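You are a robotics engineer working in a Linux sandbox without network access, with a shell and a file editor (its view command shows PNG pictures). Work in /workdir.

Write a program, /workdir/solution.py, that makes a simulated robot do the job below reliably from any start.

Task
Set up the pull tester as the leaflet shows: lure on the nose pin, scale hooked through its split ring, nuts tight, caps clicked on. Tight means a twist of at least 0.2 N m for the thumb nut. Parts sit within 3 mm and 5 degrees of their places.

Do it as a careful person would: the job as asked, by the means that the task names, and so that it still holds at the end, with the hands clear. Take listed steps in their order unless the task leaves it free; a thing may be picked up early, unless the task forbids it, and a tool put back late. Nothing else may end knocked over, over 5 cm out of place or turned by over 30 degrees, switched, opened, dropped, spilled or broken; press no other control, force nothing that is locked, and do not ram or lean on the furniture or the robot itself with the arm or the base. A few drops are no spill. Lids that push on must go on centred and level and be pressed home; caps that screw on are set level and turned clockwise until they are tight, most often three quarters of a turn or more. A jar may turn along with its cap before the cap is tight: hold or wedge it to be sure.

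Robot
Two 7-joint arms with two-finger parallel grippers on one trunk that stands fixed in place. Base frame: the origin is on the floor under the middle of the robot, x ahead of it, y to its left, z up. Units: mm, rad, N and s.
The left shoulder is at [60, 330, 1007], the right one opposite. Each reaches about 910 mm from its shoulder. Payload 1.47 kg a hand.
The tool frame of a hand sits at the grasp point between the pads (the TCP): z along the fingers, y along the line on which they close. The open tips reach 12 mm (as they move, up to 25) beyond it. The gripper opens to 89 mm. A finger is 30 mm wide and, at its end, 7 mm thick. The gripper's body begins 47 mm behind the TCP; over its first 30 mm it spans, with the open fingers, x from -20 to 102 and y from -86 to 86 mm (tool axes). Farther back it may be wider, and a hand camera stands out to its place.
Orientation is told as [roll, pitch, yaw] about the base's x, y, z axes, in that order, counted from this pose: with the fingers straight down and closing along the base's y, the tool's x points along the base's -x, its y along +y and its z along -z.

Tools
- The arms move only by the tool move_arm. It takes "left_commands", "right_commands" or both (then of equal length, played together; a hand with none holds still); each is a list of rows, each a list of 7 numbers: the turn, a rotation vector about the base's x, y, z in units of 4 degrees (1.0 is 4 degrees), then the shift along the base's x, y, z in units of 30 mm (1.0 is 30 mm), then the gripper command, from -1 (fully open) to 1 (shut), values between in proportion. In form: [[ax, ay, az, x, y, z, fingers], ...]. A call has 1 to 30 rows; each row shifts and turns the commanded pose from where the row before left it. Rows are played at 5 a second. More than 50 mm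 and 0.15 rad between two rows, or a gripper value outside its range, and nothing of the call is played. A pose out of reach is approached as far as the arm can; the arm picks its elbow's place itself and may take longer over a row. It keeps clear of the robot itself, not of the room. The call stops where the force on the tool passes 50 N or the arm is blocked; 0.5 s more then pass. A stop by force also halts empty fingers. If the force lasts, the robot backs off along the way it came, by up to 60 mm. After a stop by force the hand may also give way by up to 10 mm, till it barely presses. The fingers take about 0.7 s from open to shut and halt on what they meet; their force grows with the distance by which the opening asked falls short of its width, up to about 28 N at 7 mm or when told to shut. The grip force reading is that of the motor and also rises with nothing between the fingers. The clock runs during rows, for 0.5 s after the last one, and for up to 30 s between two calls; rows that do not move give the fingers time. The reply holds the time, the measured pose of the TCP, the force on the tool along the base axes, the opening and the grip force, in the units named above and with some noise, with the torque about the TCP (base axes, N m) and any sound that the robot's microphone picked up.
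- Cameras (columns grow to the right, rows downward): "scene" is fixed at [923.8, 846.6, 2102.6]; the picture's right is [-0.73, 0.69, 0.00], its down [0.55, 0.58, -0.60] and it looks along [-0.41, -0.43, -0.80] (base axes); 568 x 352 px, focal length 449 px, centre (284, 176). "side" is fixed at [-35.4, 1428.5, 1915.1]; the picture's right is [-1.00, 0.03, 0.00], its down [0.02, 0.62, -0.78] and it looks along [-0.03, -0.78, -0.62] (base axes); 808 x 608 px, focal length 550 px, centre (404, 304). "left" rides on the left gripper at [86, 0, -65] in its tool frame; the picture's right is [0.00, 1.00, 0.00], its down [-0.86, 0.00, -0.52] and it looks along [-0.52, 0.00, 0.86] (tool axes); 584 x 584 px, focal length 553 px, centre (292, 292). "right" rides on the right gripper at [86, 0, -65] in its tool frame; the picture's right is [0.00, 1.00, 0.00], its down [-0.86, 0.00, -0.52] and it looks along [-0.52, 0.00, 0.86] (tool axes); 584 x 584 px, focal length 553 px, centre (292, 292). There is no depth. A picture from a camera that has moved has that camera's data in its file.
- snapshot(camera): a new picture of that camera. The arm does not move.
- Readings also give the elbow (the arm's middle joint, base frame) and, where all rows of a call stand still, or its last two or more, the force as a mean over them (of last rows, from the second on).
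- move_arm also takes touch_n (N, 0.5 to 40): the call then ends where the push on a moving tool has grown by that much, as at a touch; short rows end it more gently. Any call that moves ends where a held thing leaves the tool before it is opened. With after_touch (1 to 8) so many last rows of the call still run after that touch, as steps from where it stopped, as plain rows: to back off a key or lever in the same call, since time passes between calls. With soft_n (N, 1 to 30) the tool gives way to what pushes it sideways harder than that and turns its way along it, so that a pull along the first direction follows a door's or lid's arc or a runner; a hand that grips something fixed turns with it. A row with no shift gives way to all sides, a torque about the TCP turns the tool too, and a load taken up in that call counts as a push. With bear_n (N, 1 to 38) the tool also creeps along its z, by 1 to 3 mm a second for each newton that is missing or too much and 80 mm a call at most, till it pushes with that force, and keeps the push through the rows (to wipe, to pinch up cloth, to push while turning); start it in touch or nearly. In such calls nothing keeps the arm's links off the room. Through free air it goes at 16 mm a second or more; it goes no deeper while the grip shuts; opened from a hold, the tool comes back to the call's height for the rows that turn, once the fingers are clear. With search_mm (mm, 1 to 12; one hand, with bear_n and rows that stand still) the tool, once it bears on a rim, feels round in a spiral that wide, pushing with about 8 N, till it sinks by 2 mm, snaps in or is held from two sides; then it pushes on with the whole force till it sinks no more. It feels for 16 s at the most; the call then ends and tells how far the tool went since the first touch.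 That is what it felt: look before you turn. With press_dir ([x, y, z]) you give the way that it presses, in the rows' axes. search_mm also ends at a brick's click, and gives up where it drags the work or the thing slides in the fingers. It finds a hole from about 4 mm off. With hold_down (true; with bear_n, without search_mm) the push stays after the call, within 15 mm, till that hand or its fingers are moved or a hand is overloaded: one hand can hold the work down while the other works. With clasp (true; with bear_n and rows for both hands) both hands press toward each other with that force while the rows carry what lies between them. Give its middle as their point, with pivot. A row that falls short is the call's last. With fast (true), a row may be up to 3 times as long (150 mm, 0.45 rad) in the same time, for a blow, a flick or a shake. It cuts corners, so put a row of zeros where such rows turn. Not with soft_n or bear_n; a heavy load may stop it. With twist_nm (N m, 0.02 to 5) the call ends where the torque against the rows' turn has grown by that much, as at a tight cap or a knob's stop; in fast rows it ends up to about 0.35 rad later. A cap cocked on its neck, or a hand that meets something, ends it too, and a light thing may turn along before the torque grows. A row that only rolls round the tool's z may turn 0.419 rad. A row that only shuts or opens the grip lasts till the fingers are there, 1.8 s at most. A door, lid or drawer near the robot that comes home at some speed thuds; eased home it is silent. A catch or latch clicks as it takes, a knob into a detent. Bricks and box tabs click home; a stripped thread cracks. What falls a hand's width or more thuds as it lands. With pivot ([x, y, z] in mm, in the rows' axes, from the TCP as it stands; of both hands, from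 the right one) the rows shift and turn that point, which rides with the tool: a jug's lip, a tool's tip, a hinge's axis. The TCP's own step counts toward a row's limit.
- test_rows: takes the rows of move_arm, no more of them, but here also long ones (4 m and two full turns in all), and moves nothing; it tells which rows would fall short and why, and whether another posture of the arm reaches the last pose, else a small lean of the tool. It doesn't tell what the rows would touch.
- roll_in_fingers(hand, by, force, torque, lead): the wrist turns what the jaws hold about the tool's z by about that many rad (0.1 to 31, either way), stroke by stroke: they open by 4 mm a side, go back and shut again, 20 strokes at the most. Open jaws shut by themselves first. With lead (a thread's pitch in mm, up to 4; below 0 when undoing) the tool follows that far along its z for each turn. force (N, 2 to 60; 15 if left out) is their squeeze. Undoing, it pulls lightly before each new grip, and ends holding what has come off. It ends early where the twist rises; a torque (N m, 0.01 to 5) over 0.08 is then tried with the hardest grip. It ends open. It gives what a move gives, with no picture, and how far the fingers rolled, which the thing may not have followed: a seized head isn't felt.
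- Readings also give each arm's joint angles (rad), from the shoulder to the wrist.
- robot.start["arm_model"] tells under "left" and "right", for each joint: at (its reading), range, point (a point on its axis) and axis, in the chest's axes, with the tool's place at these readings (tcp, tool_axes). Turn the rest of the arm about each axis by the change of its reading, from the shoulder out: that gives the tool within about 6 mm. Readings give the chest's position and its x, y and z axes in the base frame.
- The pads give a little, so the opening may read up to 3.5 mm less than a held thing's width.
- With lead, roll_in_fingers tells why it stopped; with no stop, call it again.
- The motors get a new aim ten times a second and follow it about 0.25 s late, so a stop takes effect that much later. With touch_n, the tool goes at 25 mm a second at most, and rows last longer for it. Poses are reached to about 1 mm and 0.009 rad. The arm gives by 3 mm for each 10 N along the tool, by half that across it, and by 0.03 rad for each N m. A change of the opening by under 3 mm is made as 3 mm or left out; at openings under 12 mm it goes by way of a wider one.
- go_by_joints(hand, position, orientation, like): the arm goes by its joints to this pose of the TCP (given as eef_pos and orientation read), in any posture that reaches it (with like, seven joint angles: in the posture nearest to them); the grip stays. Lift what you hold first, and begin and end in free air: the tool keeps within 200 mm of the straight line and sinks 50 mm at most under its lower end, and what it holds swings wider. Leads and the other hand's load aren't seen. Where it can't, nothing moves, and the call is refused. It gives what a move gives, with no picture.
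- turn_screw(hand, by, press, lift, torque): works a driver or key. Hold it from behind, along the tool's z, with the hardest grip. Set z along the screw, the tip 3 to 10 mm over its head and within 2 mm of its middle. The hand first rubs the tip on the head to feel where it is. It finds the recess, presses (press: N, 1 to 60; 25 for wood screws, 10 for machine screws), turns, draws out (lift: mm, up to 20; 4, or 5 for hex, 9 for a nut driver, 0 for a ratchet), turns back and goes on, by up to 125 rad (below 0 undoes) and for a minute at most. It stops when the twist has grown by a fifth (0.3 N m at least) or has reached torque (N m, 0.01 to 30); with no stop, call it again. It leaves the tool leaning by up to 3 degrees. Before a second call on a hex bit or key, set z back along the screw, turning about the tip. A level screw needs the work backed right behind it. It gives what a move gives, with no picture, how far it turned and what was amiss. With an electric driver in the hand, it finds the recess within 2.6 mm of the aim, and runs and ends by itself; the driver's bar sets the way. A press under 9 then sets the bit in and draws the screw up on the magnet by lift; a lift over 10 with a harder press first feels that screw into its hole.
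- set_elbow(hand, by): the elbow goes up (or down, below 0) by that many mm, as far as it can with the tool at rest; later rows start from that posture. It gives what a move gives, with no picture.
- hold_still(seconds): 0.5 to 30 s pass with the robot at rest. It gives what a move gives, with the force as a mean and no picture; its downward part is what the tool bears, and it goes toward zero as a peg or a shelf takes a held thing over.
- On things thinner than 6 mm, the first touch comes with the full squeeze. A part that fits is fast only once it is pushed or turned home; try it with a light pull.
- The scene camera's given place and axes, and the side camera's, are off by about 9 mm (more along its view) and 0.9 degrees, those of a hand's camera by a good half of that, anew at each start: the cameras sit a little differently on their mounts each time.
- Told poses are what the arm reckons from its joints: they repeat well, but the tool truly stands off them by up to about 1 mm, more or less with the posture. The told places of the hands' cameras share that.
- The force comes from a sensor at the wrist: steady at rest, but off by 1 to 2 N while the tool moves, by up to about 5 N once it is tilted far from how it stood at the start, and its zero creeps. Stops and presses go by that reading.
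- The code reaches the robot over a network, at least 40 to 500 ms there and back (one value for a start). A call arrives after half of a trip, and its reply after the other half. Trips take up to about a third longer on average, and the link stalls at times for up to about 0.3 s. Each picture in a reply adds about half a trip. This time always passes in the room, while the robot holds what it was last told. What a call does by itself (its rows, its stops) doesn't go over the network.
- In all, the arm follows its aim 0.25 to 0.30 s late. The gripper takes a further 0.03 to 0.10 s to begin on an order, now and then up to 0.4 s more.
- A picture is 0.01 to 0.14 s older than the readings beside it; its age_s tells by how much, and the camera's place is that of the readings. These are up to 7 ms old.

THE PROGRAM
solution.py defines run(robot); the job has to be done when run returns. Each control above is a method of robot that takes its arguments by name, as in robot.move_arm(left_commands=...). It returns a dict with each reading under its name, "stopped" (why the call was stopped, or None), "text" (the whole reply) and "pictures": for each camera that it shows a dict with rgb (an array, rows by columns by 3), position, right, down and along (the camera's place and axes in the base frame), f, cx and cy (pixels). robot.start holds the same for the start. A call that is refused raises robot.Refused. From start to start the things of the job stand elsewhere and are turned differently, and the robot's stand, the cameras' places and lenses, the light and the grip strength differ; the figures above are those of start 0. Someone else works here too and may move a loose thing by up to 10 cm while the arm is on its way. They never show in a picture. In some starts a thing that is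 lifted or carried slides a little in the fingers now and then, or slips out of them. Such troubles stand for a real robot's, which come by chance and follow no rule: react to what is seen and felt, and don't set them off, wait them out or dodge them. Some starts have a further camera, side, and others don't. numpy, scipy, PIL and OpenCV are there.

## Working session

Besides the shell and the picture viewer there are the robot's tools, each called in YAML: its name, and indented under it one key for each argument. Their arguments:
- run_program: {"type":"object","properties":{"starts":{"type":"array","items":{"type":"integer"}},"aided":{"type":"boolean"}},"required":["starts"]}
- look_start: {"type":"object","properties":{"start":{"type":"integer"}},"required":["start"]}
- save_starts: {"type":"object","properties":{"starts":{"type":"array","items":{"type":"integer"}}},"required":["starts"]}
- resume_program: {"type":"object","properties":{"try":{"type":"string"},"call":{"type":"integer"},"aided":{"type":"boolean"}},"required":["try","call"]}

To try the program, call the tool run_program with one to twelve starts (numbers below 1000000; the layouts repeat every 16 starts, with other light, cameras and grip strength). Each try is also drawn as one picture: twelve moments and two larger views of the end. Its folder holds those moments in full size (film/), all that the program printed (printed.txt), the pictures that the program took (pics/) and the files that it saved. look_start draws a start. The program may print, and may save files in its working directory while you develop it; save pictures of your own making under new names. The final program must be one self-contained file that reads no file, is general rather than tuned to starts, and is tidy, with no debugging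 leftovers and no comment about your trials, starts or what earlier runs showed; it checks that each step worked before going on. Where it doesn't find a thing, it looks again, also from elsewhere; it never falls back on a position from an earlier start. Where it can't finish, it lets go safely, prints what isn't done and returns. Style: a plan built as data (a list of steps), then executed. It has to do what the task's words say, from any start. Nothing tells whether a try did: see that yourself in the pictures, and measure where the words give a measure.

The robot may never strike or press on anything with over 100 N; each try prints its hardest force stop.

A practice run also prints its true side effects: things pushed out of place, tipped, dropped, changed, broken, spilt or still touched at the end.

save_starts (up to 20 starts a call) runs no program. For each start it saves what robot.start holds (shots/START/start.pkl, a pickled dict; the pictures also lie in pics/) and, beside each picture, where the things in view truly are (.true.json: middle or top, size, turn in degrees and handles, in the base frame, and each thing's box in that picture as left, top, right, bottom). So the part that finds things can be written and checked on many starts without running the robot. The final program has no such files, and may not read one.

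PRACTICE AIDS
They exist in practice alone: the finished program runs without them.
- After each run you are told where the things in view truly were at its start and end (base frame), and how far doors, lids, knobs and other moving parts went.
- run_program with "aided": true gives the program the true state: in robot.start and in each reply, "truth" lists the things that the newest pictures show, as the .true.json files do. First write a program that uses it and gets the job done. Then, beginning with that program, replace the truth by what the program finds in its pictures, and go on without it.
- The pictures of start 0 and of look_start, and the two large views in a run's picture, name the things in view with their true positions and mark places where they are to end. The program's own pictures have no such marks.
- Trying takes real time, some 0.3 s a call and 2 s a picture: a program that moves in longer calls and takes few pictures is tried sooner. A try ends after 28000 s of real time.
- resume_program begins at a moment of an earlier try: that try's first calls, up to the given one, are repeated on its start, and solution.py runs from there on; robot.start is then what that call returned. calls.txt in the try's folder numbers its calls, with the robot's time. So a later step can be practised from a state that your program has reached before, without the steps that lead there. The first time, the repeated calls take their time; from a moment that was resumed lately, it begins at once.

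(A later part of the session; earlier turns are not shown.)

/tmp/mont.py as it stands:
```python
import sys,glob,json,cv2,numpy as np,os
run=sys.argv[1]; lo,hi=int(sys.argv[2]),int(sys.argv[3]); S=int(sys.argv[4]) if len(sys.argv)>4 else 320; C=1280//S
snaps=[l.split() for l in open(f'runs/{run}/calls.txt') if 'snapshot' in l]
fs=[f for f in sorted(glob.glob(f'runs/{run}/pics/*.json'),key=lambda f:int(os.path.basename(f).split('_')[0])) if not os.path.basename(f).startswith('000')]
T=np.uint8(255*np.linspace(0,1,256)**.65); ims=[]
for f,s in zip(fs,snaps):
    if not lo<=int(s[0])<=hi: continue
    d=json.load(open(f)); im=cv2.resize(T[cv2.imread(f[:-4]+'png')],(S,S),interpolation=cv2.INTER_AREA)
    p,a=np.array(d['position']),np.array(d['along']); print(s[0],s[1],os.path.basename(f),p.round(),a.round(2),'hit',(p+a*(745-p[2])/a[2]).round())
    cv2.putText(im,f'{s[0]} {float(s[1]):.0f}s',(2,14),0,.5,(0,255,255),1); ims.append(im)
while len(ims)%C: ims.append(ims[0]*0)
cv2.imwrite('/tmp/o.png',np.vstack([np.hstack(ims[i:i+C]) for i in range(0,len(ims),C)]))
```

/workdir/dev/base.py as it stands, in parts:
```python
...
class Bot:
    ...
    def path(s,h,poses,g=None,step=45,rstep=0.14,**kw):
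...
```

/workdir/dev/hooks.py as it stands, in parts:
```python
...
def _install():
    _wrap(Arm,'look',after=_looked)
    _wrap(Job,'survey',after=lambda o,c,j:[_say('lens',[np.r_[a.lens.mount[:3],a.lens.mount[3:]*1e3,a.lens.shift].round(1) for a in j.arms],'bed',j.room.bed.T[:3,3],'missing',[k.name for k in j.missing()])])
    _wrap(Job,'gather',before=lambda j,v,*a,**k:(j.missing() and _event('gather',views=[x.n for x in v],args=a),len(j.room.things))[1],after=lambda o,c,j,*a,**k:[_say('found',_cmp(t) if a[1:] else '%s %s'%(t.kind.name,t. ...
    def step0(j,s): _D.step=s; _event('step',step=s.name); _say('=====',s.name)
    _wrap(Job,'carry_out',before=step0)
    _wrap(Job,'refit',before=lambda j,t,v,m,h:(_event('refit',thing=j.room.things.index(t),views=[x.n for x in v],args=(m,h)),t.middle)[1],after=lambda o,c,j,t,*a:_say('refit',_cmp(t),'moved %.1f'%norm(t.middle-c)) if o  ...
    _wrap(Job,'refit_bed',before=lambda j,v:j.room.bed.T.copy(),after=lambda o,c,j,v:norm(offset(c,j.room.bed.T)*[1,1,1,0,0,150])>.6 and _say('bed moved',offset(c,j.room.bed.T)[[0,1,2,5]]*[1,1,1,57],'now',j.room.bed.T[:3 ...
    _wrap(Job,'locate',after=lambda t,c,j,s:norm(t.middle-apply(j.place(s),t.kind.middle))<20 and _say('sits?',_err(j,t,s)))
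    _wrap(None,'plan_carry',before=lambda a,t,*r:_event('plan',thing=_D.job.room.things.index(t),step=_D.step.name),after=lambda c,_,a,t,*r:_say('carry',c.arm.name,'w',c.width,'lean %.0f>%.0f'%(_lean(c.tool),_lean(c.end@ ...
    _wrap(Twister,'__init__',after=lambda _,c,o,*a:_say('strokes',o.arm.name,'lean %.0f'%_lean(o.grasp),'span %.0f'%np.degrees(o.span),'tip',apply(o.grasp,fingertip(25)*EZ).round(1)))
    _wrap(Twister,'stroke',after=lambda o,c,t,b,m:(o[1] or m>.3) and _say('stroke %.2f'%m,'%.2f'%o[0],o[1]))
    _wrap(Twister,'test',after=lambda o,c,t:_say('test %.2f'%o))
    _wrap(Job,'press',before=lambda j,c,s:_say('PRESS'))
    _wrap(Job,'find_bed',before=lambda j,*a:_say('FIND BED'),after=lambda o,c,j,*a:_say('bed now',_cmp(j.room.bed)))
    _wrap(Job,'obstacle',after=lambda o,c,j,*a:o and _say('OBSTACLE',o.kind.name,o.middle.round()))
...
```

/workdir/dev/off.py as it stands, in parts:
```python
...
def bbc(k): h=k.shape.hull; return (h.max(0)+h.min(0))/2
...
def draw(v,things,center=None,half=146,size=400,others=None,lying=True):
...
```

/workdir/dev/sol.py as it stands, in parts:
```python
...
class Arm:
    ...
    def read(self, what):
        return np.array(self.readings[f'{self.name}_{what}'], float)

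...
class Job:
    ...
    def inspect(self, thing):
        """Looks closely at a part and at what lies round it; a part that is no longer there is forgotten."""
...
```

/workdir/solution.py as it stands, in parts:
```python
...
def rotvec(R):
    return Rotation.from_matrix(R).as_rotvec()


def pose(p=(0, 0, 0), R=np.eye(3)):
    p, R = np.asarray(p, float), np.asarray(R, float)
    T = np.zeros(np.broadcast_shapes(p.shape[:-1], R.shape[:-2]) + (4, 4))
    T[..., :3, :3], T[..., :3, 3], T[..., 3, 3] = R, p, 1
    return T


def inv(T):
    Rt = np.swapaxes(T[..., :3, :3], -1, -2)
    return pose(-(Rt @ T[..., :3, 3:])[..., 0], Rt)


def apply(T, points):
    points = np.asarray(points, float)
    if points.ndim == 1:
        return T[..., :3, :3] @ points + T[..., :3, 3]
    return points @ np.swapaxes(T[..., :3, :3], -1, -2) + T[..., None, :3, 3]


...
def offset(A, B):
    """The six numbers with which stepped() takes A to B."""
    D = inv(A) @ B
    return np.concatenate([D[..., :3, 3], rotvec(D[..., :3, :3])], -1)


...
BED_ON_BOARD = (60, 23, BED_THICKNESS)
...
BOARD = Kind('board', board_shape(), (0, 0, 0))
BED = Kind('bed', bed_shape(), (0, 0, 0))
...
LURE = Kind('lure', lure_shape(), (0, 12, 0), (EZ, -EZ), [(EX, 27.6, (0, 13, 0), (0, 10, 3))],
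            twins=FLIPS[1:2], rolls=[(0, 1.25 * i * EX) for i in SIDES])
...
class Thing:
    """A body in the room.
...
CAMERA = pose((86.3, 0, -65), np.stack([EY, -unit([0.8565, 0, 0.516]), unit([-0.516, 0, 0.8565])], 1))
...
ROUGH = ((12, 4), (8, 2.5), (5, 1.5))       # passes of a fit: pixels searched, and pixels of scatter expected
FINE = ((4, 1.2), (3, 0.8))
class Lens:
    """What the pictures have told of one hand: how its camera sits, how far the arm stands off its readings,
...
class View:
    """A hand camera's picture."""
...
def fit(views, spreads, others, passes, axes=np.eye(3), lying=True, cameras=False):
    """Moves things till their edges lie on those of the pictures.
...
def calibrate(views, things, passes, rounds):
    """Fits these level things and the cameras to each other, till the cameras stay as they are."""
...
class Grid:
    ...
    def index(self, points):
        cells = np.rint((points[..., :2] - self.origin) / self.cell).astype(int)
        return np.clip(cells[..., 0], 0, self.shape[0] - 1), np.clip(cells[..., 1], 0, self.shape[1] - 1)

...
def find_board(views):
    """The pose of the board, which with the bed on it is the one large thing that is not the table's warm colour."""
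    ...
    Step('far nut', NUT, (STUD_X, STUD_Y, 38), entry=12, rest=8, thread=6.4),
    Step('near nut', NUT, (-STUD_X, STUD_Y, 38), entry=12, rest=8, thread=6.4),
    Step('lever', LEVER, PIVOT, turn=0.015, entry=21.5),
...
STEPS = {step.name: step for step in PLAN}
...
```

View /workdir/data/lure_140.png

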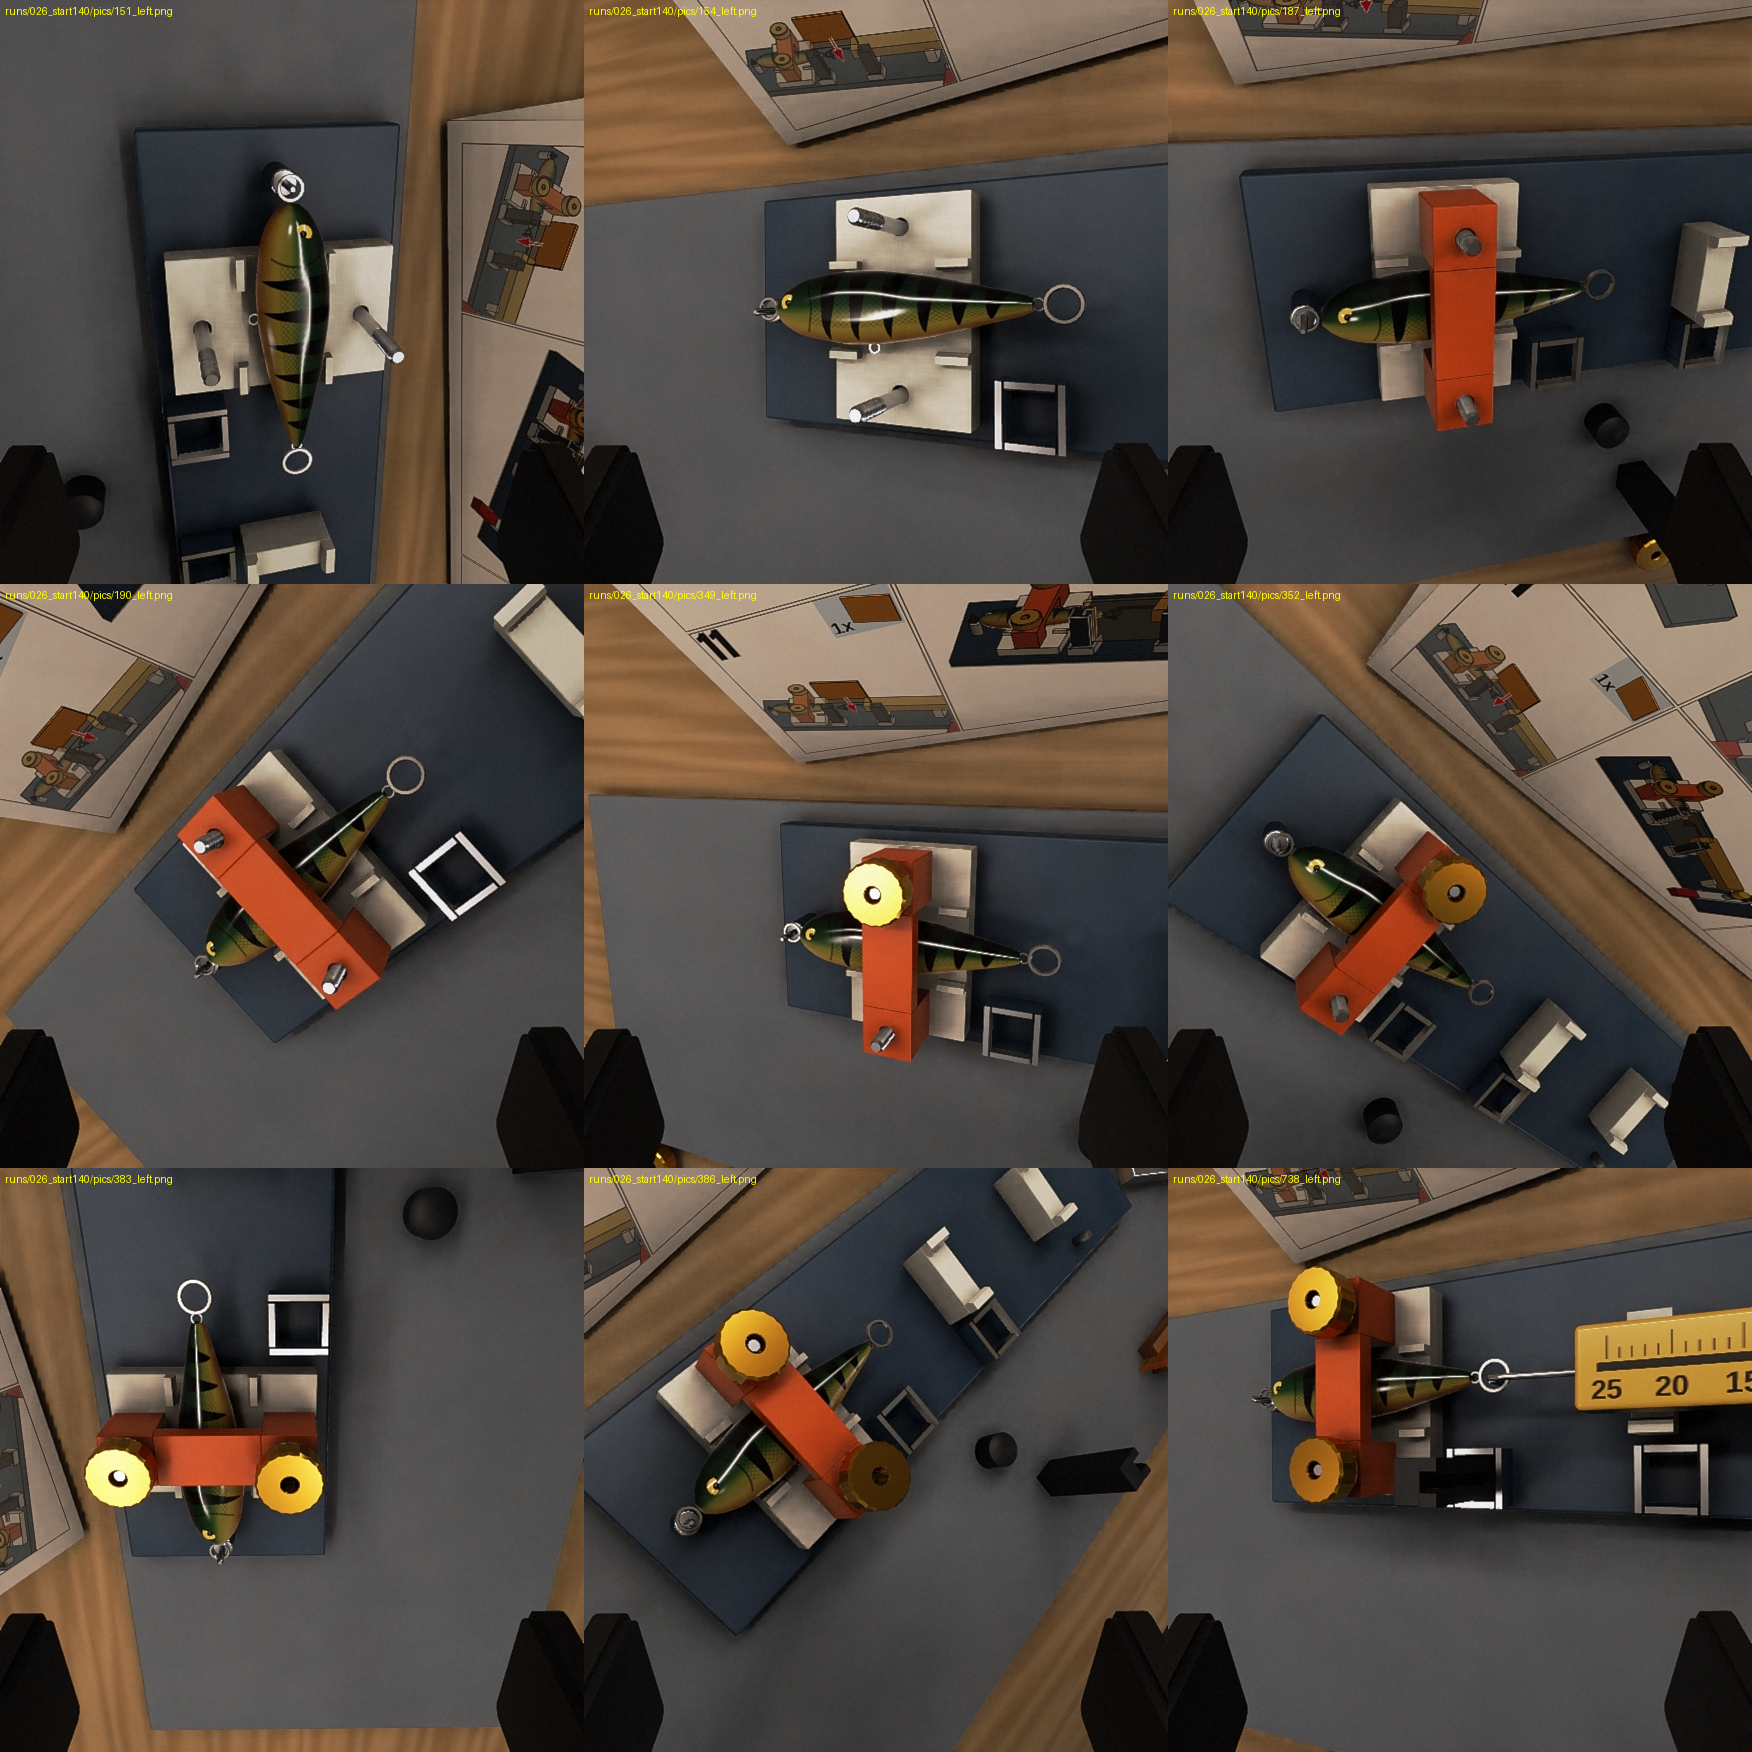

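```bash
cd /workdir; cat runs/026_start140/pics/151_left.json; echo; cat dev/t9.py | head -40; cat dev/off.py | head -30; cat dev/sol.py | head; grep -n "^class Lens" -A45 solution.py; grep -n "^class View" -A40 solution.py; grep -n "    def look" -A22 solution.py
```

```text
{"position": [712.6, 335.3, 971.3], "right": [0.9729, 0.0015, 0.231], "down": [-0.0855, -0.9266, 0.366], "along": [0.2146, -0.3758, -0.9015], "f": 553.2, "cx": 292.0, "cy": 292.0, "age_s": 0.046}
from rp import *
def survey(r,verbose=True):
    class R: Refused=KeyError; start={'chest position':np.array([0,0,1006.9])}
    j=r.j=Job(R); n0=[e for e in r.E if e['what']=='gather'][0]['state']['n']
    A=[r.view(n) for n in sorted(r.V) if n<=n0]; views,close=A[:-8],A[-8:]
    found=find_board(views); board,bed=Thing(BOARD,found),Thing(BED,found@pose(BED_ON_BOARD))
    calibrate(views,[board,bed],ROUGH[:2],1)
    for arm in j.arms: arm.lens.grey=board_grey([v for v in views if v.lens is arm.lens],board,bed)
    j.room=Room(board,bed); j.room.add_leaflet(views)
    for k in range(1):
        t=time.time(); calibrate(A,[board,bed],ROUGH+FINE,6)
        if verbose: print('  bed',bed.T[:3,3],np.degrees(rotvec(bed.T[:3,:3])[2]).round(2),np.array([np.divide(*support([v],bed,[bed])) for v in close]),[np.r_[a.lens.mount[:3],a.lens.mount[3:]*1e3,a.lens.shift].round(1) for a in j.arms],'%.1fs'%(time.time()-t))
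    j.room.level()
    colour_odds.cache_clear()
    j.room.chart_table(views); D.truth=list({(t['name'],tuple(t['centre'])):t for v in A for t in v.truth}.values())
    return j,views,close
if __name__=='__main__':
  for run in sys.argv[1:]:
    print(run); survey(Run(run,62))
import os,sys; os.environ['OMP_NUM_THREADS']='1'; os.environ['OPENBLAS_NUM_THREADS']='1'
sys.path.insert(0,'/workdir/dev'); import build
from sol import *
import pickle,time
from mont import mont
from base import rpy2R
np.set_printoptions(precision=2,suppress=True,linewidth=170); cv2.setNumThreads(1)
NAMES={'lure cradle':CRADLE,'striped pike lure':LURE,'clamp bridge':BRIDGE,'pull lever':LEVER,'brass spring scale':SCALE,'grooved guard post':POST,'amber guard':GUARD,'thumb nut':NUT,'pivot cap':PIVOT_CAP,'peg cap':PEG_CAP,'pull tester bed':BED,'tester board':BOARD,'pull tester leaflet':LEAFLET}
def bbc(k): h=k.shape.hull; return (h.max(0)+h.min(0))/2
def loadsv(f):
    L=[r for r in pickle.load(open(f,'rb')) if r['cam'] in('left','right')]
    lens={h:Lens() for h in('left','right')}; V=[]; tr={}
    for h in lens:
        B=[r['pic']['position']-apply(pose(r['read'][h+'_eef_pos'],rpy2R(r['read'][h+'_orientation'])),CAMERA[:3,3]) for r in L if r['cam']==h]
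        lens[h].bias=np.median(B,0) if B else 0
    for r in L:
        h=r['cam']; v=View(r['pic'],lens[h],lens[h].bias,r['read'][h+'_gripper_width']); v.tag=r['tag']; v.side=h; v.rgb=r['pic']['rgb']; V.append(v)
        for t in r['truth'] or []: tr[t['name'],tuple(t['centre'])]=t
    return V,lens,list(tr.values())
def truething(t):
    k=NAMES[t['name']]; R=rot(np.radians(t['yaw']+90)*EZ); th=Thing(k,pose(t['centre']-R@bbc(k),R)); th.t=t; return th
def draw(v,things,center=None,half=146,size=400,others=None,lying=True):
    im=TONES[v.rgb][...,::-1].copy(); zoom=size/2/half
    c=np.array([291.5,291.5]) if center is None else v.project(np.array(center,float))
    M=np.array([[zoom,0,zoom*(half-c[0])],[0,zoom,zoom*(half-c[1])]],float)
    out=cv2.warpAffine(im,M,(size,size),flags=cv2.INTER_CUBIC if zoom>1 else cv2.INTER_AREA)
    for th in things:
        e=Edges(v,th,others or things,3,lying)
        for uv,s in zip(e.pixels@M[:,:2].T+M[:,2],e.misses(.7)[1]): cv2.circle(out,tuple(int(x) for x in uv*16),10,(0,255,0) if s>.2 else (255,0,255),-1,cv2.LINE_AA,4)
    return out
"""Sets up the pull tester as its leaflet shows.

The hands' cameras chart the table and find each part by fitting its shape to their pictures. PLAN lists the steps.
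For each, the robot looks at the part and does the next thing that it needs (carry it, seat it, screw it down or press
it home), and goes on only when a new look shows the part in its place.
"""
import collections
import functools
import itertools
import math
562:class Lens:
563-    """What the pictures have told of one hand: how its camera sits, how far the arm stands off its readings,
564-    and what colour the grey board has for it."""
565-
566-    def __init__(self):
567-        self.mount, self.shift, self.grey = np.zeros(6), np.zeros(3), None
568-        self.matrix, self.vector = 0.002 * np.eye(6), np.zeros(6)
569-
570-    def tool(self, picture, tcp):
571-        """The tool's pose for a picture. The camera's told place is steadier than the last reading of the TCP,
572-        but off it by two fixed amounts, one of which turns with the tool."""
573-        left, _, right = np.linalg.svd(np.stack([picture[key] for key in ('right', 'down', 'along')], 1))
574-        T = pose(picture['position'], left @ right) @ inv(CAMERA)
575-        rows = np.hstack([T[:3, :3], np.eye(3)])
576-        self.matrix += rows.T @ rows
577-        self.vector += rows.T @ (T[:3, 3] - tcp)
578-        return shifted(T, -rows @ np.linalg.solve(self.matrix, self.vector))
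579-
580-
581-class View:
582-    """A hand camera's picture."""
583-
584-    def __init__(self, picture, lens, tool, opening):
585-        self.told = tool @ CAMERA
586-        self.lens, self.own, self.hand = lens, np.zeros(6), finger_shape(round(float(opening)))
587-        self.f, self.centre = picture['f'], np.array([picture['cx'], picture['cy']]) - 0.5
588-        rgb = np.ascontiguousarray(picture['rgb'], np.uint8)
589-        self.size = np.array(rgb.shape[1::-1])
590-        self.tones = cv2.GaussianBlur(TONES[rgb], (0, 0), 0.8)
591-        self.small = cv2.resize(rgb, None, fx=0.5, fy=0.5, interpolation=cv2.INTER_AREA)
592-        self.locate()
593-
594-    def locate(self):
595-        self.T = stepped(stepped(shifted(self.told, self.lens.shift), self.lens.mount), self.own)
596-        self.eye, self.back = self.T[:3, 3], inv(self.T)
597-        self.tool = shifted(self.told, self.lens.shift) @ inv(CAMERA)
598-
599-    def project(self, points):
600-        local = apply(self.back, points)
601-        return local[..., :2] / np.maximum(local[..., 2:], 20) * self.f + self.centre
602-
603-    def inside(self, pixels, margin=0):
604-        return ((pixels > margin) & (pixels < self.size - 1 - margin)).all(-1)
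605-
606-    def hidden(self, points, things):
607-        hidden, rays = np.zeros(len(points), bool), unit(points - self.eye)
581:class View:
582-    """A hand camera's picture."""
583-
584-    def __init__(self, picture, lens, tool, opening):
585-        self.told = tool @ CAMERA
586-        self.lens, self.own, self.hand = lens, np.zeros(6), finger_shape(round(float(opening)))
587-        self.f, self.centre = picture['f'], np.array([picture['cx'], picture['cy']]) - 0.5
588-        rgb = np.ascontiguousarray(picture['rgb'], np.uint8)
589-        self.size = np.array(rgb.shape[1::-1])
590-        self.tones = cv2.GaussianBlur(TONES[rgb], (0, 0), 0.8)
591-        self.small = cv2.resize(rgb, None, fx=0.5, fy=0.5, interpolation=cv2.INTER_AREA)
592-        self.locate()
593-
594-    def locate(self):
595-        self.T = stepped(stepped(shifted(self.told, self.lens.shift), self.lens.mount), self.own)
596-        self.eye, self.back = self.T[:3, 3], inv(self.T)
597-        self.tool = shifted(self.told, self.lens.shift) @ inv(CAMERA)
598-
599-    def project(self, points):
600-        local = apply(self.back, points)
601-        return local[..., :2] / np.maximum(local[..., 2:], 20) * self.f + self.centre
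602-
603-    def inside(self, pixels, margin=0):
604-        return ((pixels > margin) & (pixels < self.size - 1 - margin)).all(-1)
605-
606-    def hidden(self, points, things):
607-        hidden, rays = np.zeros(len(points), bool), unit(points - self.eye)
608-        for shape, T in [(self.hand, self.tool)] + [(thing.shape, thing.T) for thing in things]:
609-            toward = T[:3, 3] - self.eye
610-            near = np.flatnonzero((rays @ toward) ** 2 > toward @ toward - shape.radius ** 2)
611-            if len(near):
612-                hidden[near] |= shape.hides(-toward @ T[:3, :3], (points[near] - T[:3, 3]) @ T[:3, :3])
613-        return hidden
614-
615-    def cover(self, solids, T, grow):
616-        """Where these solids lie in the small picture."""
617-        mask = np.zeros(self.small.shape[:2], np.uint8)
618-        for corners, _ in solids:
619-            outline = np.clip(self.project(apply(T, corners)) / 2, -4000, 4000).astype(np.int32)
620-            cv2.fillConvexPoly(mask, cv2.convexHull(outline), 1)
621-        return cv2.dilate(mask, np.ones((2 * grow + 1,) * 2, np.uint8)) > 0
1285:    def look(self):
1286-        picture = self.listen(self.robot.snapshot(camera=self.name))['pictures'][self.name]
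1287-        return View(picture, self.lens, self.lens.tool(picture, self.read('eef_pos')), self.read('gripper_width'))
1288-
1289-    # -- moves
1290-
1291-    def call(self, control, **arguments):
1292-        """Runs a control, and tells whether it was stopped."""
1293-        self.parked = False
1294-        self.readings.update(self.listen(control(**arguments)))
1295-        if self.held:
1296-            self.held.T = self.T @ self.grip
1297-            if self.read('gripper_width') < min(hold[1] for hold in self.held.kind.holds) * 0.5:
1298-                thing, self.held = self.held, None
1299-                raise Slip(f'the {thing.kind.name} slipped out of the fingers')
1300-        return bool(self.readings['stopped'])
1301-
1302-    def play(self, poses, **options):
1303-        """Plays one row for each pose, and tells whether they were stopped."""
1304-        grip = 1 - 2 * self.opening / WIDEST
1305-        rows = [np.round([*rotvec(B[:3, :3] @ A[:3, :3].T) / math.radians(4), *(B - A)[:3, 3] / 30, grip], 5).tolist()
1306-                for A, B in itertools.pairwise([self.T, *poses])]
1307-        return any(self.call(self.robot.move_arm, **{f'{self.name}_commands': rows[i:i + 30]}, **options)
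```

```bash
cd /workdir; sed -n 95,160p runs/026_start140/calls.txt | tr '\n' ';'; echo; ls runs/026_start140/pics/*.png | xargs -n1 basename | tr '\n' ' '; grep -n "^def find_in_hand" -A45 solution.py; grep -n "^def confirm" -A22 solution.py; grep -n "^SLACK\|^SLOW\|SLOW," solution.py | head -5
```

```text
95 218.5 s move_arm;96 218.9 s snapshot;97 221.8 s go_by_joints;98 223.1 s go_by_joints;99 224.3 s move_arm;100 224.8 s snapshot;101 233.6 s go_by_joints;102 235.2 s go_by_joints;103 236.4 s move_arm;104 240.2 s move_arm;105 240.7 s snapshot;106 242.8 s move_arm;107 245.8 s move_arm;108 247.2 s move_arm;109 250.2 s move_arm;110 256.1 s go_by_joints;111 257.3 s move_arm;112 260.8 s move_arm;113 261.3 s snapshot;114 263.3 s move_arm;115 266.7 s move_arm;116 267.9 s move_arm;117 268.4 s snapshot;118 270.5 s move_arm;119 273.3 s move_arm;120 275.2 s move_arm;121 277.7 s go_by_joints;122 278.9 s move_arm;123 279.4 s snapshot;124 282.3 s go_by_joints;125 283.5 s move_arm;126 284.0 s snapshot;127 288.4 s go_by_joints;128 289.6 s move_arm;129 290.1 s snapshot;130 293.6 s go_by_joints;131 294.9 s go_by_joints;132 296.2 s move_arm;133 296.6 s snapshot;134 303.6 s go_by_joints;135 304.8 s move_arm;136 308.1 s move_arm;137 308.5 s snapshot;138 310.9 s move_arm;139 313.9 s move_arm;140 315.3 s move_arm;141 318.4 s move_arm;142 321.1 s go_by_joints;143 322.4 s move_arm;144 324.6 s move_arm;145 325.1 s snapshot;146 327.2 s move_arm;147 331.3 s move_arm;148 332.5 s move_arm;149 333.0 s snapshot;150 335.4 s move_arm;151 338.1 s move_arm;152 340.0 s move_arm;153 342.0 s go_by_joints;154 343.2 s move_arm;155 343.6 s snapshot;156 346.3 s go_by_joints;157 347.5 s move_arm;158 348.0 s snapshot;159 353.5 s go_by_joints;160 354.7 s move_arm;
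000_left.png 000_right.png 000_scene.png 000_side.png 007_left.png 010_left.png 014_left.png 018_left.png 021_left.png 027_right.png 031_right.png 035_right.png 039_right.png 042_right.png 046_right.png 050_right.png 054_right.png 058_right.png 064_left.png 068_left.png 072_left.png 076_left.png 080_left.png 085_left.png 091_left.png 101_left.png 106_left.png 113_left.png 116_left.png 120_left.png 124_left.png 130_left.png 140_left.png 144_left.png 151_left.png 154_left.png 157_left.png 162_left.png 167_left.png 176_left.png 180_left.png 187_left.png 190_left.png 193_left.png 198_left.png 202_left.png 211_left.png 216_left.png 222_left.png 225_left.png 349_left.png 352_left.png 355_left.png 359_left.png 364_left.png 372_left.png 376_left.png 383_left.png 386_left.png 455_left.png 459_left.png 462_left.png 466_left.png 472_right.png 483_right.png 489_right.png 491_right.png 497_right.png 500_right.png 506_right.png 513_right.png 516_right.png 519_right.png 522_right.png 529_left.png 537_left.png 541_left.png 548_left.png 551_left.png 564_left.png 568_left.png 571_left.png 576_right.png 581_right.png 590_right.png 597_right.png 600_right.png 607_left.png 615_left.png 619_left.png 625_left.png 628_left.png 632_left.png 641_left.png 645_left.png 651_left.png 654_left.png 657_left.png 661_left.png 667_right.png 676_right.png 680_right.png 687_right.png 690_right.png 703_left.png 706_left.png 710_left.png 713_left.png 717_left.png 725_left.png 729_left.png 735_left.png 738_left.png 742_left.png 747_left.png 753_right.png 761_right.png 765_right.png 771_right.png 775_right.png 778_right.png 782_right.png 788_left.png 796_left.png 801_left.png 807_left.png 810_left.png 813_left.png 817_left.png 822_left.png 825_left.png 1162:def find_in_hand(view, thing, others):
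1163-    """The pose of a held part. It counts as slid or turned between the pads only where the picture clearly says so."""
1164-    axes, pads = view.tool[:3, :3], apply(view.tool, 16 * EZ)
1165-    roll = 0.05 if thing.kind is LURE else 0.008
1166-
1167-    def fitted(T, spreads, passes):
1168-        guess = Thing(thing.kind, T)
1169-        fit([view], {guess: spreads}, others, passes, axes, lying=False)
1170-        borne, due = support([view], guess, others)
1171-        return borne / (due + 15), due, guess.T
1172-
1173-    share, due, still = fitted(thing.T, [0.5, 0.3, 0.5, roll, 0.01, roll], ROUGH[2:] + FINE)
1174-    loosely = functools.partial(fitted, spreads=[1.5, 0.4, 1.5, roll, 0.03, roll], passes=ROUGH + FINE)
1175-    slides = [*np.diag([4, 4, 0.15]), *np.diag([-4, -4, -0.15]), *np.outer((0, 9, 14, 19), [*-axes[2, ::2], 0])]
1176-    starts = [shifted(turned(thing.T, axes @ (0, turn, 0), pads), axes @ (x, 0, z)) for x, z, turn in slides]
1177-    slid = max(map(loosely, starts), key=operator.itemgetter(0))
1178-    return loosely(slid[2])[2] if slid[0] > share + 0.1 and due > 35 else still
1179-
1180-
1181-# ---------------------------------------------------------------------------
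1182-# The arms
1183-# ---------------------------------------------------------------------------
1184-
1185-class Setback(Exception):
1186-    """Something did not go as it should; the step is taken up again from a new look."""
1187-
1188-
1189-class Miss(Setback):
1190-    """The fingers can't get hold of the part as it lies."""
1191-
1192-
1193-class Slip(Setback):
1194-    """The part has left the fingers."""
1195-
1196-
1197-class Impasse(Exception):
1198-    """The job can't go on."""
1199-
1200-
1201-DOWN = np.diag([-1.0, 1.0, -1.0])
1202-SHOULDER = (60, 330, 0)
1203-LINKS = np.array([(0, 0, 0), (0, 0, 293), (52.5, 0, 0), (-77.5, 0, 342.5), (0, 0, 0), (-76, 0, 97), (0, 0, 149.8)])
1204-REACH = 642.0               # of the wrist from the shoulder
1205-STEEPEST = 1.1              # lean of the tool
1206-CARRY_HEIGHT = 115.0        # over the table, for the lowest point of a hand and its load
1207-QUICK, STEADY, SLOW = 40.0, 5.0, 1.5      # mm in a row
1150:def confirm(thing, view, room):
1151-    """Whether one more view shows the part where its earlier views did; if so, it is fitted to them all."""
1152-    others, again = room.without(thing), Thing(thing.kind, thing.T)
1153-    tilt = 0.03 if thing.kind.leaning(thing.T) > 0.02 else 0.002
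1154-    fit(thing.views + [view], {again: [1, 1, 0.3, tilt, tilt, 0.02]}, others, ROUGH[1:] + FINE)
1155-    fit([view], {again: [0.5, 0.5, 0.1, 0.002, 0.002, 0.005]}, others, ROUGH[2:] + FINE)
1156-    borne, due = support([view], again, others)
1157-    odds = Search(thing.kind, [view], room, others).weigh(again.T)[0]
1158-    thing.T = again.T
1159-    return borne > due * (0.15 if odds > 0 else 0.42)
1160-
1161-
1162-def find_in_hand(view, thing, others):
1163-    """The pose of a held part. It counts as slid or turned between the pads only where the picture clearly says so."""
1164-    axes, pads = view.tool[:3, :3], apply(view.tool, 16 * EZ)
1165-    roll = 0.05 if thing.kind is LURE else 0.008
1166-
1167-    def fitted(T, spreads, passes):
1168-        guess = Thing(thing.kind, T)
1169-        fit([view], {guess: spreads}, others, passes, axes, lying=False)
1170-        borne, due = support([view], guess, others)
1171-        return borne / (due + 15), due, guess.T
1172-
1378:SLACK = 4.5     # between an open finger and the part
```

```bash
cd /workdir; cat > dev/lure_m.py <<'E'
from off import *
import glob,json,re
from PIL import Image
def load(run):
    lens={h:Lens() for h in('left','right')}; V={}
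    for f in sorted(glob.glob(f'/workdir/runs/{run}/pics/*_left.png')+glob.glob(f'/workdir/runs/{run}/pics/*_right.png')):
        n,h=os.path.basename(f)[:-4].split('_'); n=int(n)
        if n==0: continue
        p=json.load(open(f[:-4]+'.json')); p['rgb']=np.array(Image.open(f).convert('RGB'))
        u,_,vt=np.linalg.svd(np.stack([p[k] for k in('right','down','along')],1))
        v=View(p,lens[h],pose(p['position'],u@vt)@inv(CAMERA),88); v.rgb=p['rgb']; v.n=n; V[n]=v
    return V,lens
def go(run):
    V,lens=load(run); A=[V[n] for n in sorted(V)]
    side=[v.lens is lens['left'] for v in A]
    k=side.index(False); k=side.index(True,k)+4
    A0=A[:k]; views=A0[:-8]
    found=find_board(views); board,bed=Thing(BOARD,found),Thing(BED,found@pose(BED_ON_BOARD))
    calibrate(views,[board,bed],ROUGH[:2],1)
    calibrate(A0,[board,bed],ROUGH+FINE,6)
    print(run,'bed',bed.T[:3,3],np.degrees(rotvec(bed.T[:3,:3])))
    return V,A[k:],bed,board
if __name__=='__main__':
    V,A,bed,board=go(sys.argv[1])
    ims=[]
    for grp,names in (((151,154),['cradle']),((187,190),['cradle','bridge']),((349,352),['cradle','bridge','far nut']),((455,459),['cradle','bridge','far nut','near nut']),((735,738),['cradle','bridge','far nut','near nut','scale'])):
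        W=[V[n] for n in grp]
        T={n:Thing(STEPS[n].kind,bed.T@STEPS[n].place) for n in names+['lure']}
        th=[bed]+list(T.values())
        b0=bed.T.copy()
        fit(W,{bed:[0.8,0.8,0.1,1e-4,1e-4,0.005]},th,ROUGH+FINE)
        for _ in range(3):
            fit(W,{T['cradle']:[1,1,.1,.002,.002,.02]},th,ROUGH+FINE)
            fit(W,{T['lure']:[1,1,.3,.01,.03,.02]},th,ROUGH+FINE)
        L=T['lure']; goal=bed.T@STEPS['lure'].place; c=bbc(LURE)
        print(grp,'bed moved',(bed.T-b0)[:3,3],'cradle',(T['cradle'].T-bed.T@STEPS['cradle'].place)[:3,3],'lure mid',apply(L.T,c)-apply(goal,c),'abs',apply(L.T,c),'turn',np.degrees(offset(goal,L.T)[3:]),'nose',apply(L.T,(0,58.5,0))-apply(goal,(0,58.5,0)),'tail',apply(L.T,(0,-56,0))-apply(goal,(0,-56,0)))
        ims+=[draw(v,[L,T['cradle']],L.middle,190,500,th) for v in W]
        bed.T=b0
    ims+=[ims[0]*0]*2
    cv2.imwrite('/workdir/data/lure_fit.png',np.vstack([np.hstack(ims[i:i+4]) for i in range(0,12,4)]))
E
cd dev; time python3 lure_m.py 026_start140; cd ..; cmp solution.py data/sol_025.py && echo same
```

```text
026_start140 bed [756.69 142.64 764.99] [-0.01 -0.    0.03]
(151, 154) bed moved [-1.35  1.25  0.01] cradle [0.82 1.5  0.07] lure mid [ 1.1  -0.32  1.39] abs [755.87 247.88 787.39] turn [-1.3   5.17 -3.13] nose [ 4.21 -0.4  -0.07] tail [-1.92 -0.24  2.81]
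(187, 190) bed moved [-2.17  0.7  -0.05] cradle [0.45 1.95 0.42] lure mid [-0.24  3.43  1.84] abs [754.95 251.09 787.77] turn [-5.83 -2.3   0.75] nose [-0.89  3.13 -4.09] tail [0.38 3.73 7.58]
(349, 352) bed moved [-1.16 -1.82  0.23] cradle [-1.97  1.24  0.07] lure mid [-3.7   1.39  2.  ] abs [752.58 246.52 788.22] turn [-4.86 -1.67  2.11] nose [-5.77  1.16 -2.95] tail [-1.69  1.62  6.8 ]
(455, 459) bed moved [-1.24 -2.52  0.06] cradle [ 0.35 -0.08  0.18] lure mid [-2.95 -0.98  0.02] abs [752.22 243.46 786.06] turn [ 3.38 -0.03  0.59] nose [-3.54 -1.08  3.44] tail [-2.37 -0.87 -3.3 ]
(735, 738) bed moved [-1.48  1.6   0.02] cradle [ 0.03 -1.44 -0.23] lure mid [ 0.64 -0.91  1.45] abs [755.99 247.64 787.46] turn [-0.41  2.54 -3.41] nose [ 4.09 -1.02  0.96] tail [-2.69 -0.81  1.92]
same
real	0m41.111s
user	0m36.562s
sys	0m1.555s
```

```bash
cd /workdir; grep -n "^def calibrate" -A42 solution.py; grep -n "^def fit" -A48 solution.py; grep -n "^ROUGH\|^FINE\|^CAMERA" solution.py
```

```text
740:def calibrate(views, things, passes, rounds):
741-    """Fits these level things and the cameras to each other, till the cameras stay as they are."""
742-    for _ in range(rounds):
743-        before = np.array([view.lens.mount for view in views])
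744-        for view in views:
745-            register(view, things)
746-        fit(views, dict.fromkeys(things, [6, 6, 3, 1e-4, 1e-4, 0.03]), things, passes, cameras=True)
747-        if np.abs(before - [view.lens.mount for view in views]).max() < 0.3:
748-            break
749-
750-
751-def support(views, thing, others):
752-    """How much of the thing's edges the pictures bear out, and how much of them should show."""
753-    found = [Edges(view, thing, others, 3, lying=False) for view in views]
754-    return (sum(edges.misses(0.7)[1] @ edges.weights for edges in found), sum(edges.weights.sum() for edges in found))
755-
756-
757-# ---------------------------------------------------------------------------
758-# Finding things by their colours
759-# ---------------------------------------------------------------------------
760-
761-# Against the board's grey, as logarithms: lightness, red over green, green over blue; then the spread of each.
762-COLOURS = {
763-    'wood': [(0.0, 0.28, 0.40, 0.3, 0.045, 0.06), (-0.35, 0.37, 0.47, 0.5, 0.06, 0.09)],
764-    'grey': [(-0.03, 0.0, 0.0, 0.1, 0.035, 0.035), (-0.03, 0.0, 0.0, 0.17, 0.035, 0.035)],
765-    'blue': [(-0.2, -0.10, -0.11, 0.25, 0.05, 0.05)],
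766-    'cloth': [(-0.45, -0.42, -0.10, 0.35, 0.12, 0.07)],
767-    'white': [(0.9, 0.0, 0.05, 0.2, 0.05, 0.06), (0.3, 0.06, 0.11, 0.4, 0.04, 0.05)],
768-    'black': [(-1.3, 0.04, 0.03, 0.45, 0.08, 0.09), (-1.4, 0.17, 0.19, 0.35, 0.07, 0.08),
769-              (-0.65, 0.03, 0.02, 0.22, 0.03, 0.03)],
770-    'steel': [(-0.8, -0.1, -0.1, 0.5, 0.15, 0.15), (0.6, 0.0, 0.0, 0.5, 0.05, 0.06),
771-              (-0.1, 0.06, 0.08, 0.45, 0.06, 0.08)],
772-    'paper': [(0.45, 0.10, 0.14, 0.3, 0.05, 0.05), (-0.9, -0.02, 0.02, 0.45, 0.12, 0.14)],
773-    'red': [(-0.65, 1.53, 0.12, 0.4, 0.18, 0.08)],
774-    'orange': [(0.2, 0.76, 0.54, 0.2, 0.11, 0.09), (-0.3, 0.93, 0.74, 0.45, 0.09, 0.13)],
775-    'amber': [(-0.4, 0.64, 0.78, 0.35, 0.13, 0.17), (-0.55, 0.74, 1.1, 0.35, 0.09, 0.18)],
776-    'brass': [(-0.3, 0.40, 1.2, 0.4, 0.06, 0.2), (0.85, 0.0, 0.6, 0.2, 0.06, 0.3),
777-              (0.45, 0.18, 1.08, 0.25, 0.12, 0.2), (-1.1, 0.42, 1.05, 0.35, 0.13, 0.32)],
778-    'dial': [(0.6, 0.14, 0.6, 0.2, 0.07, 0.15), (0.2, 0.27, 0.98, 0.3, 0.08, 0.16), (-0.6, 0.35, 1.0, 0.5, 0.1, 0.3)],
779-    'yellow': [(0.3, 0.25, 1.15, 0.2, 0.08, 0.22), (-0.25, 0.35, 1.37, 0.45, 0.06, 0.18)],
780-    'belly': [(-0.25, 0.21, 0.8, 0.35, 0.16, 0.14), (-1.0, 0.1, 0.45, 0.6, 0.15, 0.28)],
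781-    'back': [(-1.3, -0.22, 0.39, 0.45, 0.2, 0.18), (-1.5, 0.0, 0.1, 0.5, 0.1, 0.1)],
782-}
675:def fit(views, spreads, others, passes, axes=np.eye(3), lying=True, cameras=False):
676-    """Moves things till their edges lie on those of the pictures.
677-
678-    spreads tells for each thing how far it may be off: mm along and rad about `axes`.
679-    With `cameras`, the lenses and the place of each view are corrected too."""
680-    blocks = dict(spreads)
681-    moved = {thing: np.zeros(6) for thing in spreads}
682-    for view in views if cameras else ():
683-        blocks.update({view: [0.35] * 3 + [0.001] * 3, (view.lens, 'mount'): [7] * 3 + [0.015] * 3,
684-                       (view.lens, 'shift'): [0.8] * 3})
685-        moved.update({view: view.own, (view.lens, 'mount'): view.lens.mount, (view.lens, 'shift'): view.lens.shift})
686-    ends = np.cumsum([len(spread) for spread in blocks.values()])
687-    columns = {key: np.arange(end - len(blocks[key]), end) for key, end in zip(blocks, ends)}
688-    spread = np.concatenate(list(blocks.values())).astype(float)
689-    for reach, scatter in passes:
690-        found = [Edges(view, thing, others, reach, lying) for view in views for thing in spreads]
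691-        for _ in range(3):
692-            matrix = np.eye(len(spread))
693-            vector = -np.concatenate([moved[key] for key in blocks]) / spread
694-            for edges in found:
695-                view, thing = edges.view, edges.thing
696-                misses, sure = edges.misses(scatter)
697-                points, slopes = edges.slopes()
698-                rows = {thing: np.hstack([slopes @ axes, np.cross(points - thing.middle, slopes) @ axes])}
699-                if cameras:
700-                    R, arms = view.T[:3, :3], points - view.eye
701-                    rows[view] = rows[view.lens, 'mount'] = -np.hstack([slopes @ R, np.cross(arms, slopes) @ R])
702-                    rows[view.lens, 'shift'] = -slopes
703-                used = np.concatenate([columns[key] for key in rows])
704-                jacobian = np.hstack(list(rows.values())) * spread[used]
705-                weights = sure * edges.weights
706-                weights = weights / math.sqrt(1 + weights.sum() / 10) / max(0.6, scatter / 2) ** 2
707-                matrix[np.ix_(used, used)] += jacobian.T @ (jacobian * weights[:, None])
708-                vector[used] += jacobian.T @ (weights * misses)
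709-            change = np.linalg.solve(matrix, vector) * spread
710-            for key in blocks:
711-                moved[key] += change[columns[key]]
712-            for thing in spreads:
713-                step = change[columns[thing]]
714-                thing.T = shifted(turned(thing.T, axes @ step[3:], thing.middle), axes @ step[:3])
715-            for view in views if cameras else ():
716-                view.locate()
717-
718-
719-def register(view, things, reach=24):
720-    """Turns a view till the edges of these things lie on those of its picture, however far off they were."""
721-    found = [Edges(view, thing, things, 3) for thing in things]
722-    pixels, normals, weights = (np.concatenate([getattr(edges, name) for edges in found])
723-                                for name in ('pixels', 'normals', 'weights'))
556:CAMERA = pose((86.3, 0, -65), np.stack([EY, -unit([0.8565, 0, 0.516]), unit([-0.516, 0, 0.8565])], 1))
558:ROUGH = ((12, 4), (8, 2.5), (5, 1.5))       # passes of a fit: pixels searched, and pixels of scatter expected
559:FINE = ((4, 1.2), (3, 0.8))
```

```bash
cd /workdir/dev; python3 - <<'E'
s=open('lure_m.py').read()
s=s.replace("from PIL import Image\n","from PIL import Image\nimport sol,inspect\nexec(inspect.getsource(sol.fit).replace(\"'shift'): [0.8] * 3\",\"'shift'): [8] * 3\"),sol.__dict__); fit=sol.fit\n")
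s=s.replace("calibrate(A0,[board,bed],ROUGH+FINE,6)","[calibrate(A0,[board,bed],ROUGH+FINE,6) for _ in range(3)]; print([(l.mount.round(3),l.shift) for l in lens.values()])")
open('lure_m.py','w').write(s)
E
time python3 lure_m.py 026_start140
```

```text
[(array([ 0.5 , -6.62, -1.88,  0.  ,  0.  ,  0.01]), array([-0.73, -1.22, -0.64])), (array([-7.82, -0.64, -7.6 , -0.01, -0.  ,  0.  ]), array([-0.8 ,  0.1 ,  0.37]))]
026_start140 bed [755.84 142.07 765.07] [-0.01 -0.    0.03]
(151, 154) bed moved [-0.49  0.65  0.03] cradle [1.06 2.67 0.03] lure mid [1.42 0.85 1.18] abs [755.97 247.88 787.25] turn [-1.28  5.83 -3.39] nose [ 4.79  0.76 -0.3 ] tail [-1.84  0.94  2.6 ]
(187, 190) bed moved [-1.36  1.42 -0.15] cradle [1.22 1.79 0.51] lure mid [0.5  3.29 1.93] abs [754.98 251.1  787.83] turn [-5.74 -1.98  0.33] nose [ 0.27  3.   -3.89] tail [0.73 3.58 7.57]
(349, 352) bed moved [-2.27 -1.51  0.21] cradle [0.76 1.49 0.1 ] lure mid [-2.36  1.36  1.88] abs [752.16 246.23 788.13] turn [-5.55 -4.39  3.07] nose [-5.26  1.03 -3.86] tail [0.44 1.68 7.43]
(455, 459) bed moved [-0.44 -1.72  0.15] cradle [ 1.23 -0.32  0.08] lure mid [-1.83 -0.86 -1.07] abs [752.44 243.8  785.13] turn [2.42 1.6  0.54] nose [-2.34 -0.92  1.39] tail [-1.33 -0.8  -3.45]
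(735, 738) bed moved [-0.67  0.49 -0.01] cradle [ 0.5  -7.16  0.1 ] lure mid [-4.23  0.88  0.92] abs [750.78 247.76 786.96] turn [-0.83 -0.64  1.54] nose [-5.79  0.85  0.07] tail [-2.72  0.91  1.74]
real	0m45.331s
user	0m44.540s
sys	0m0.602s
```

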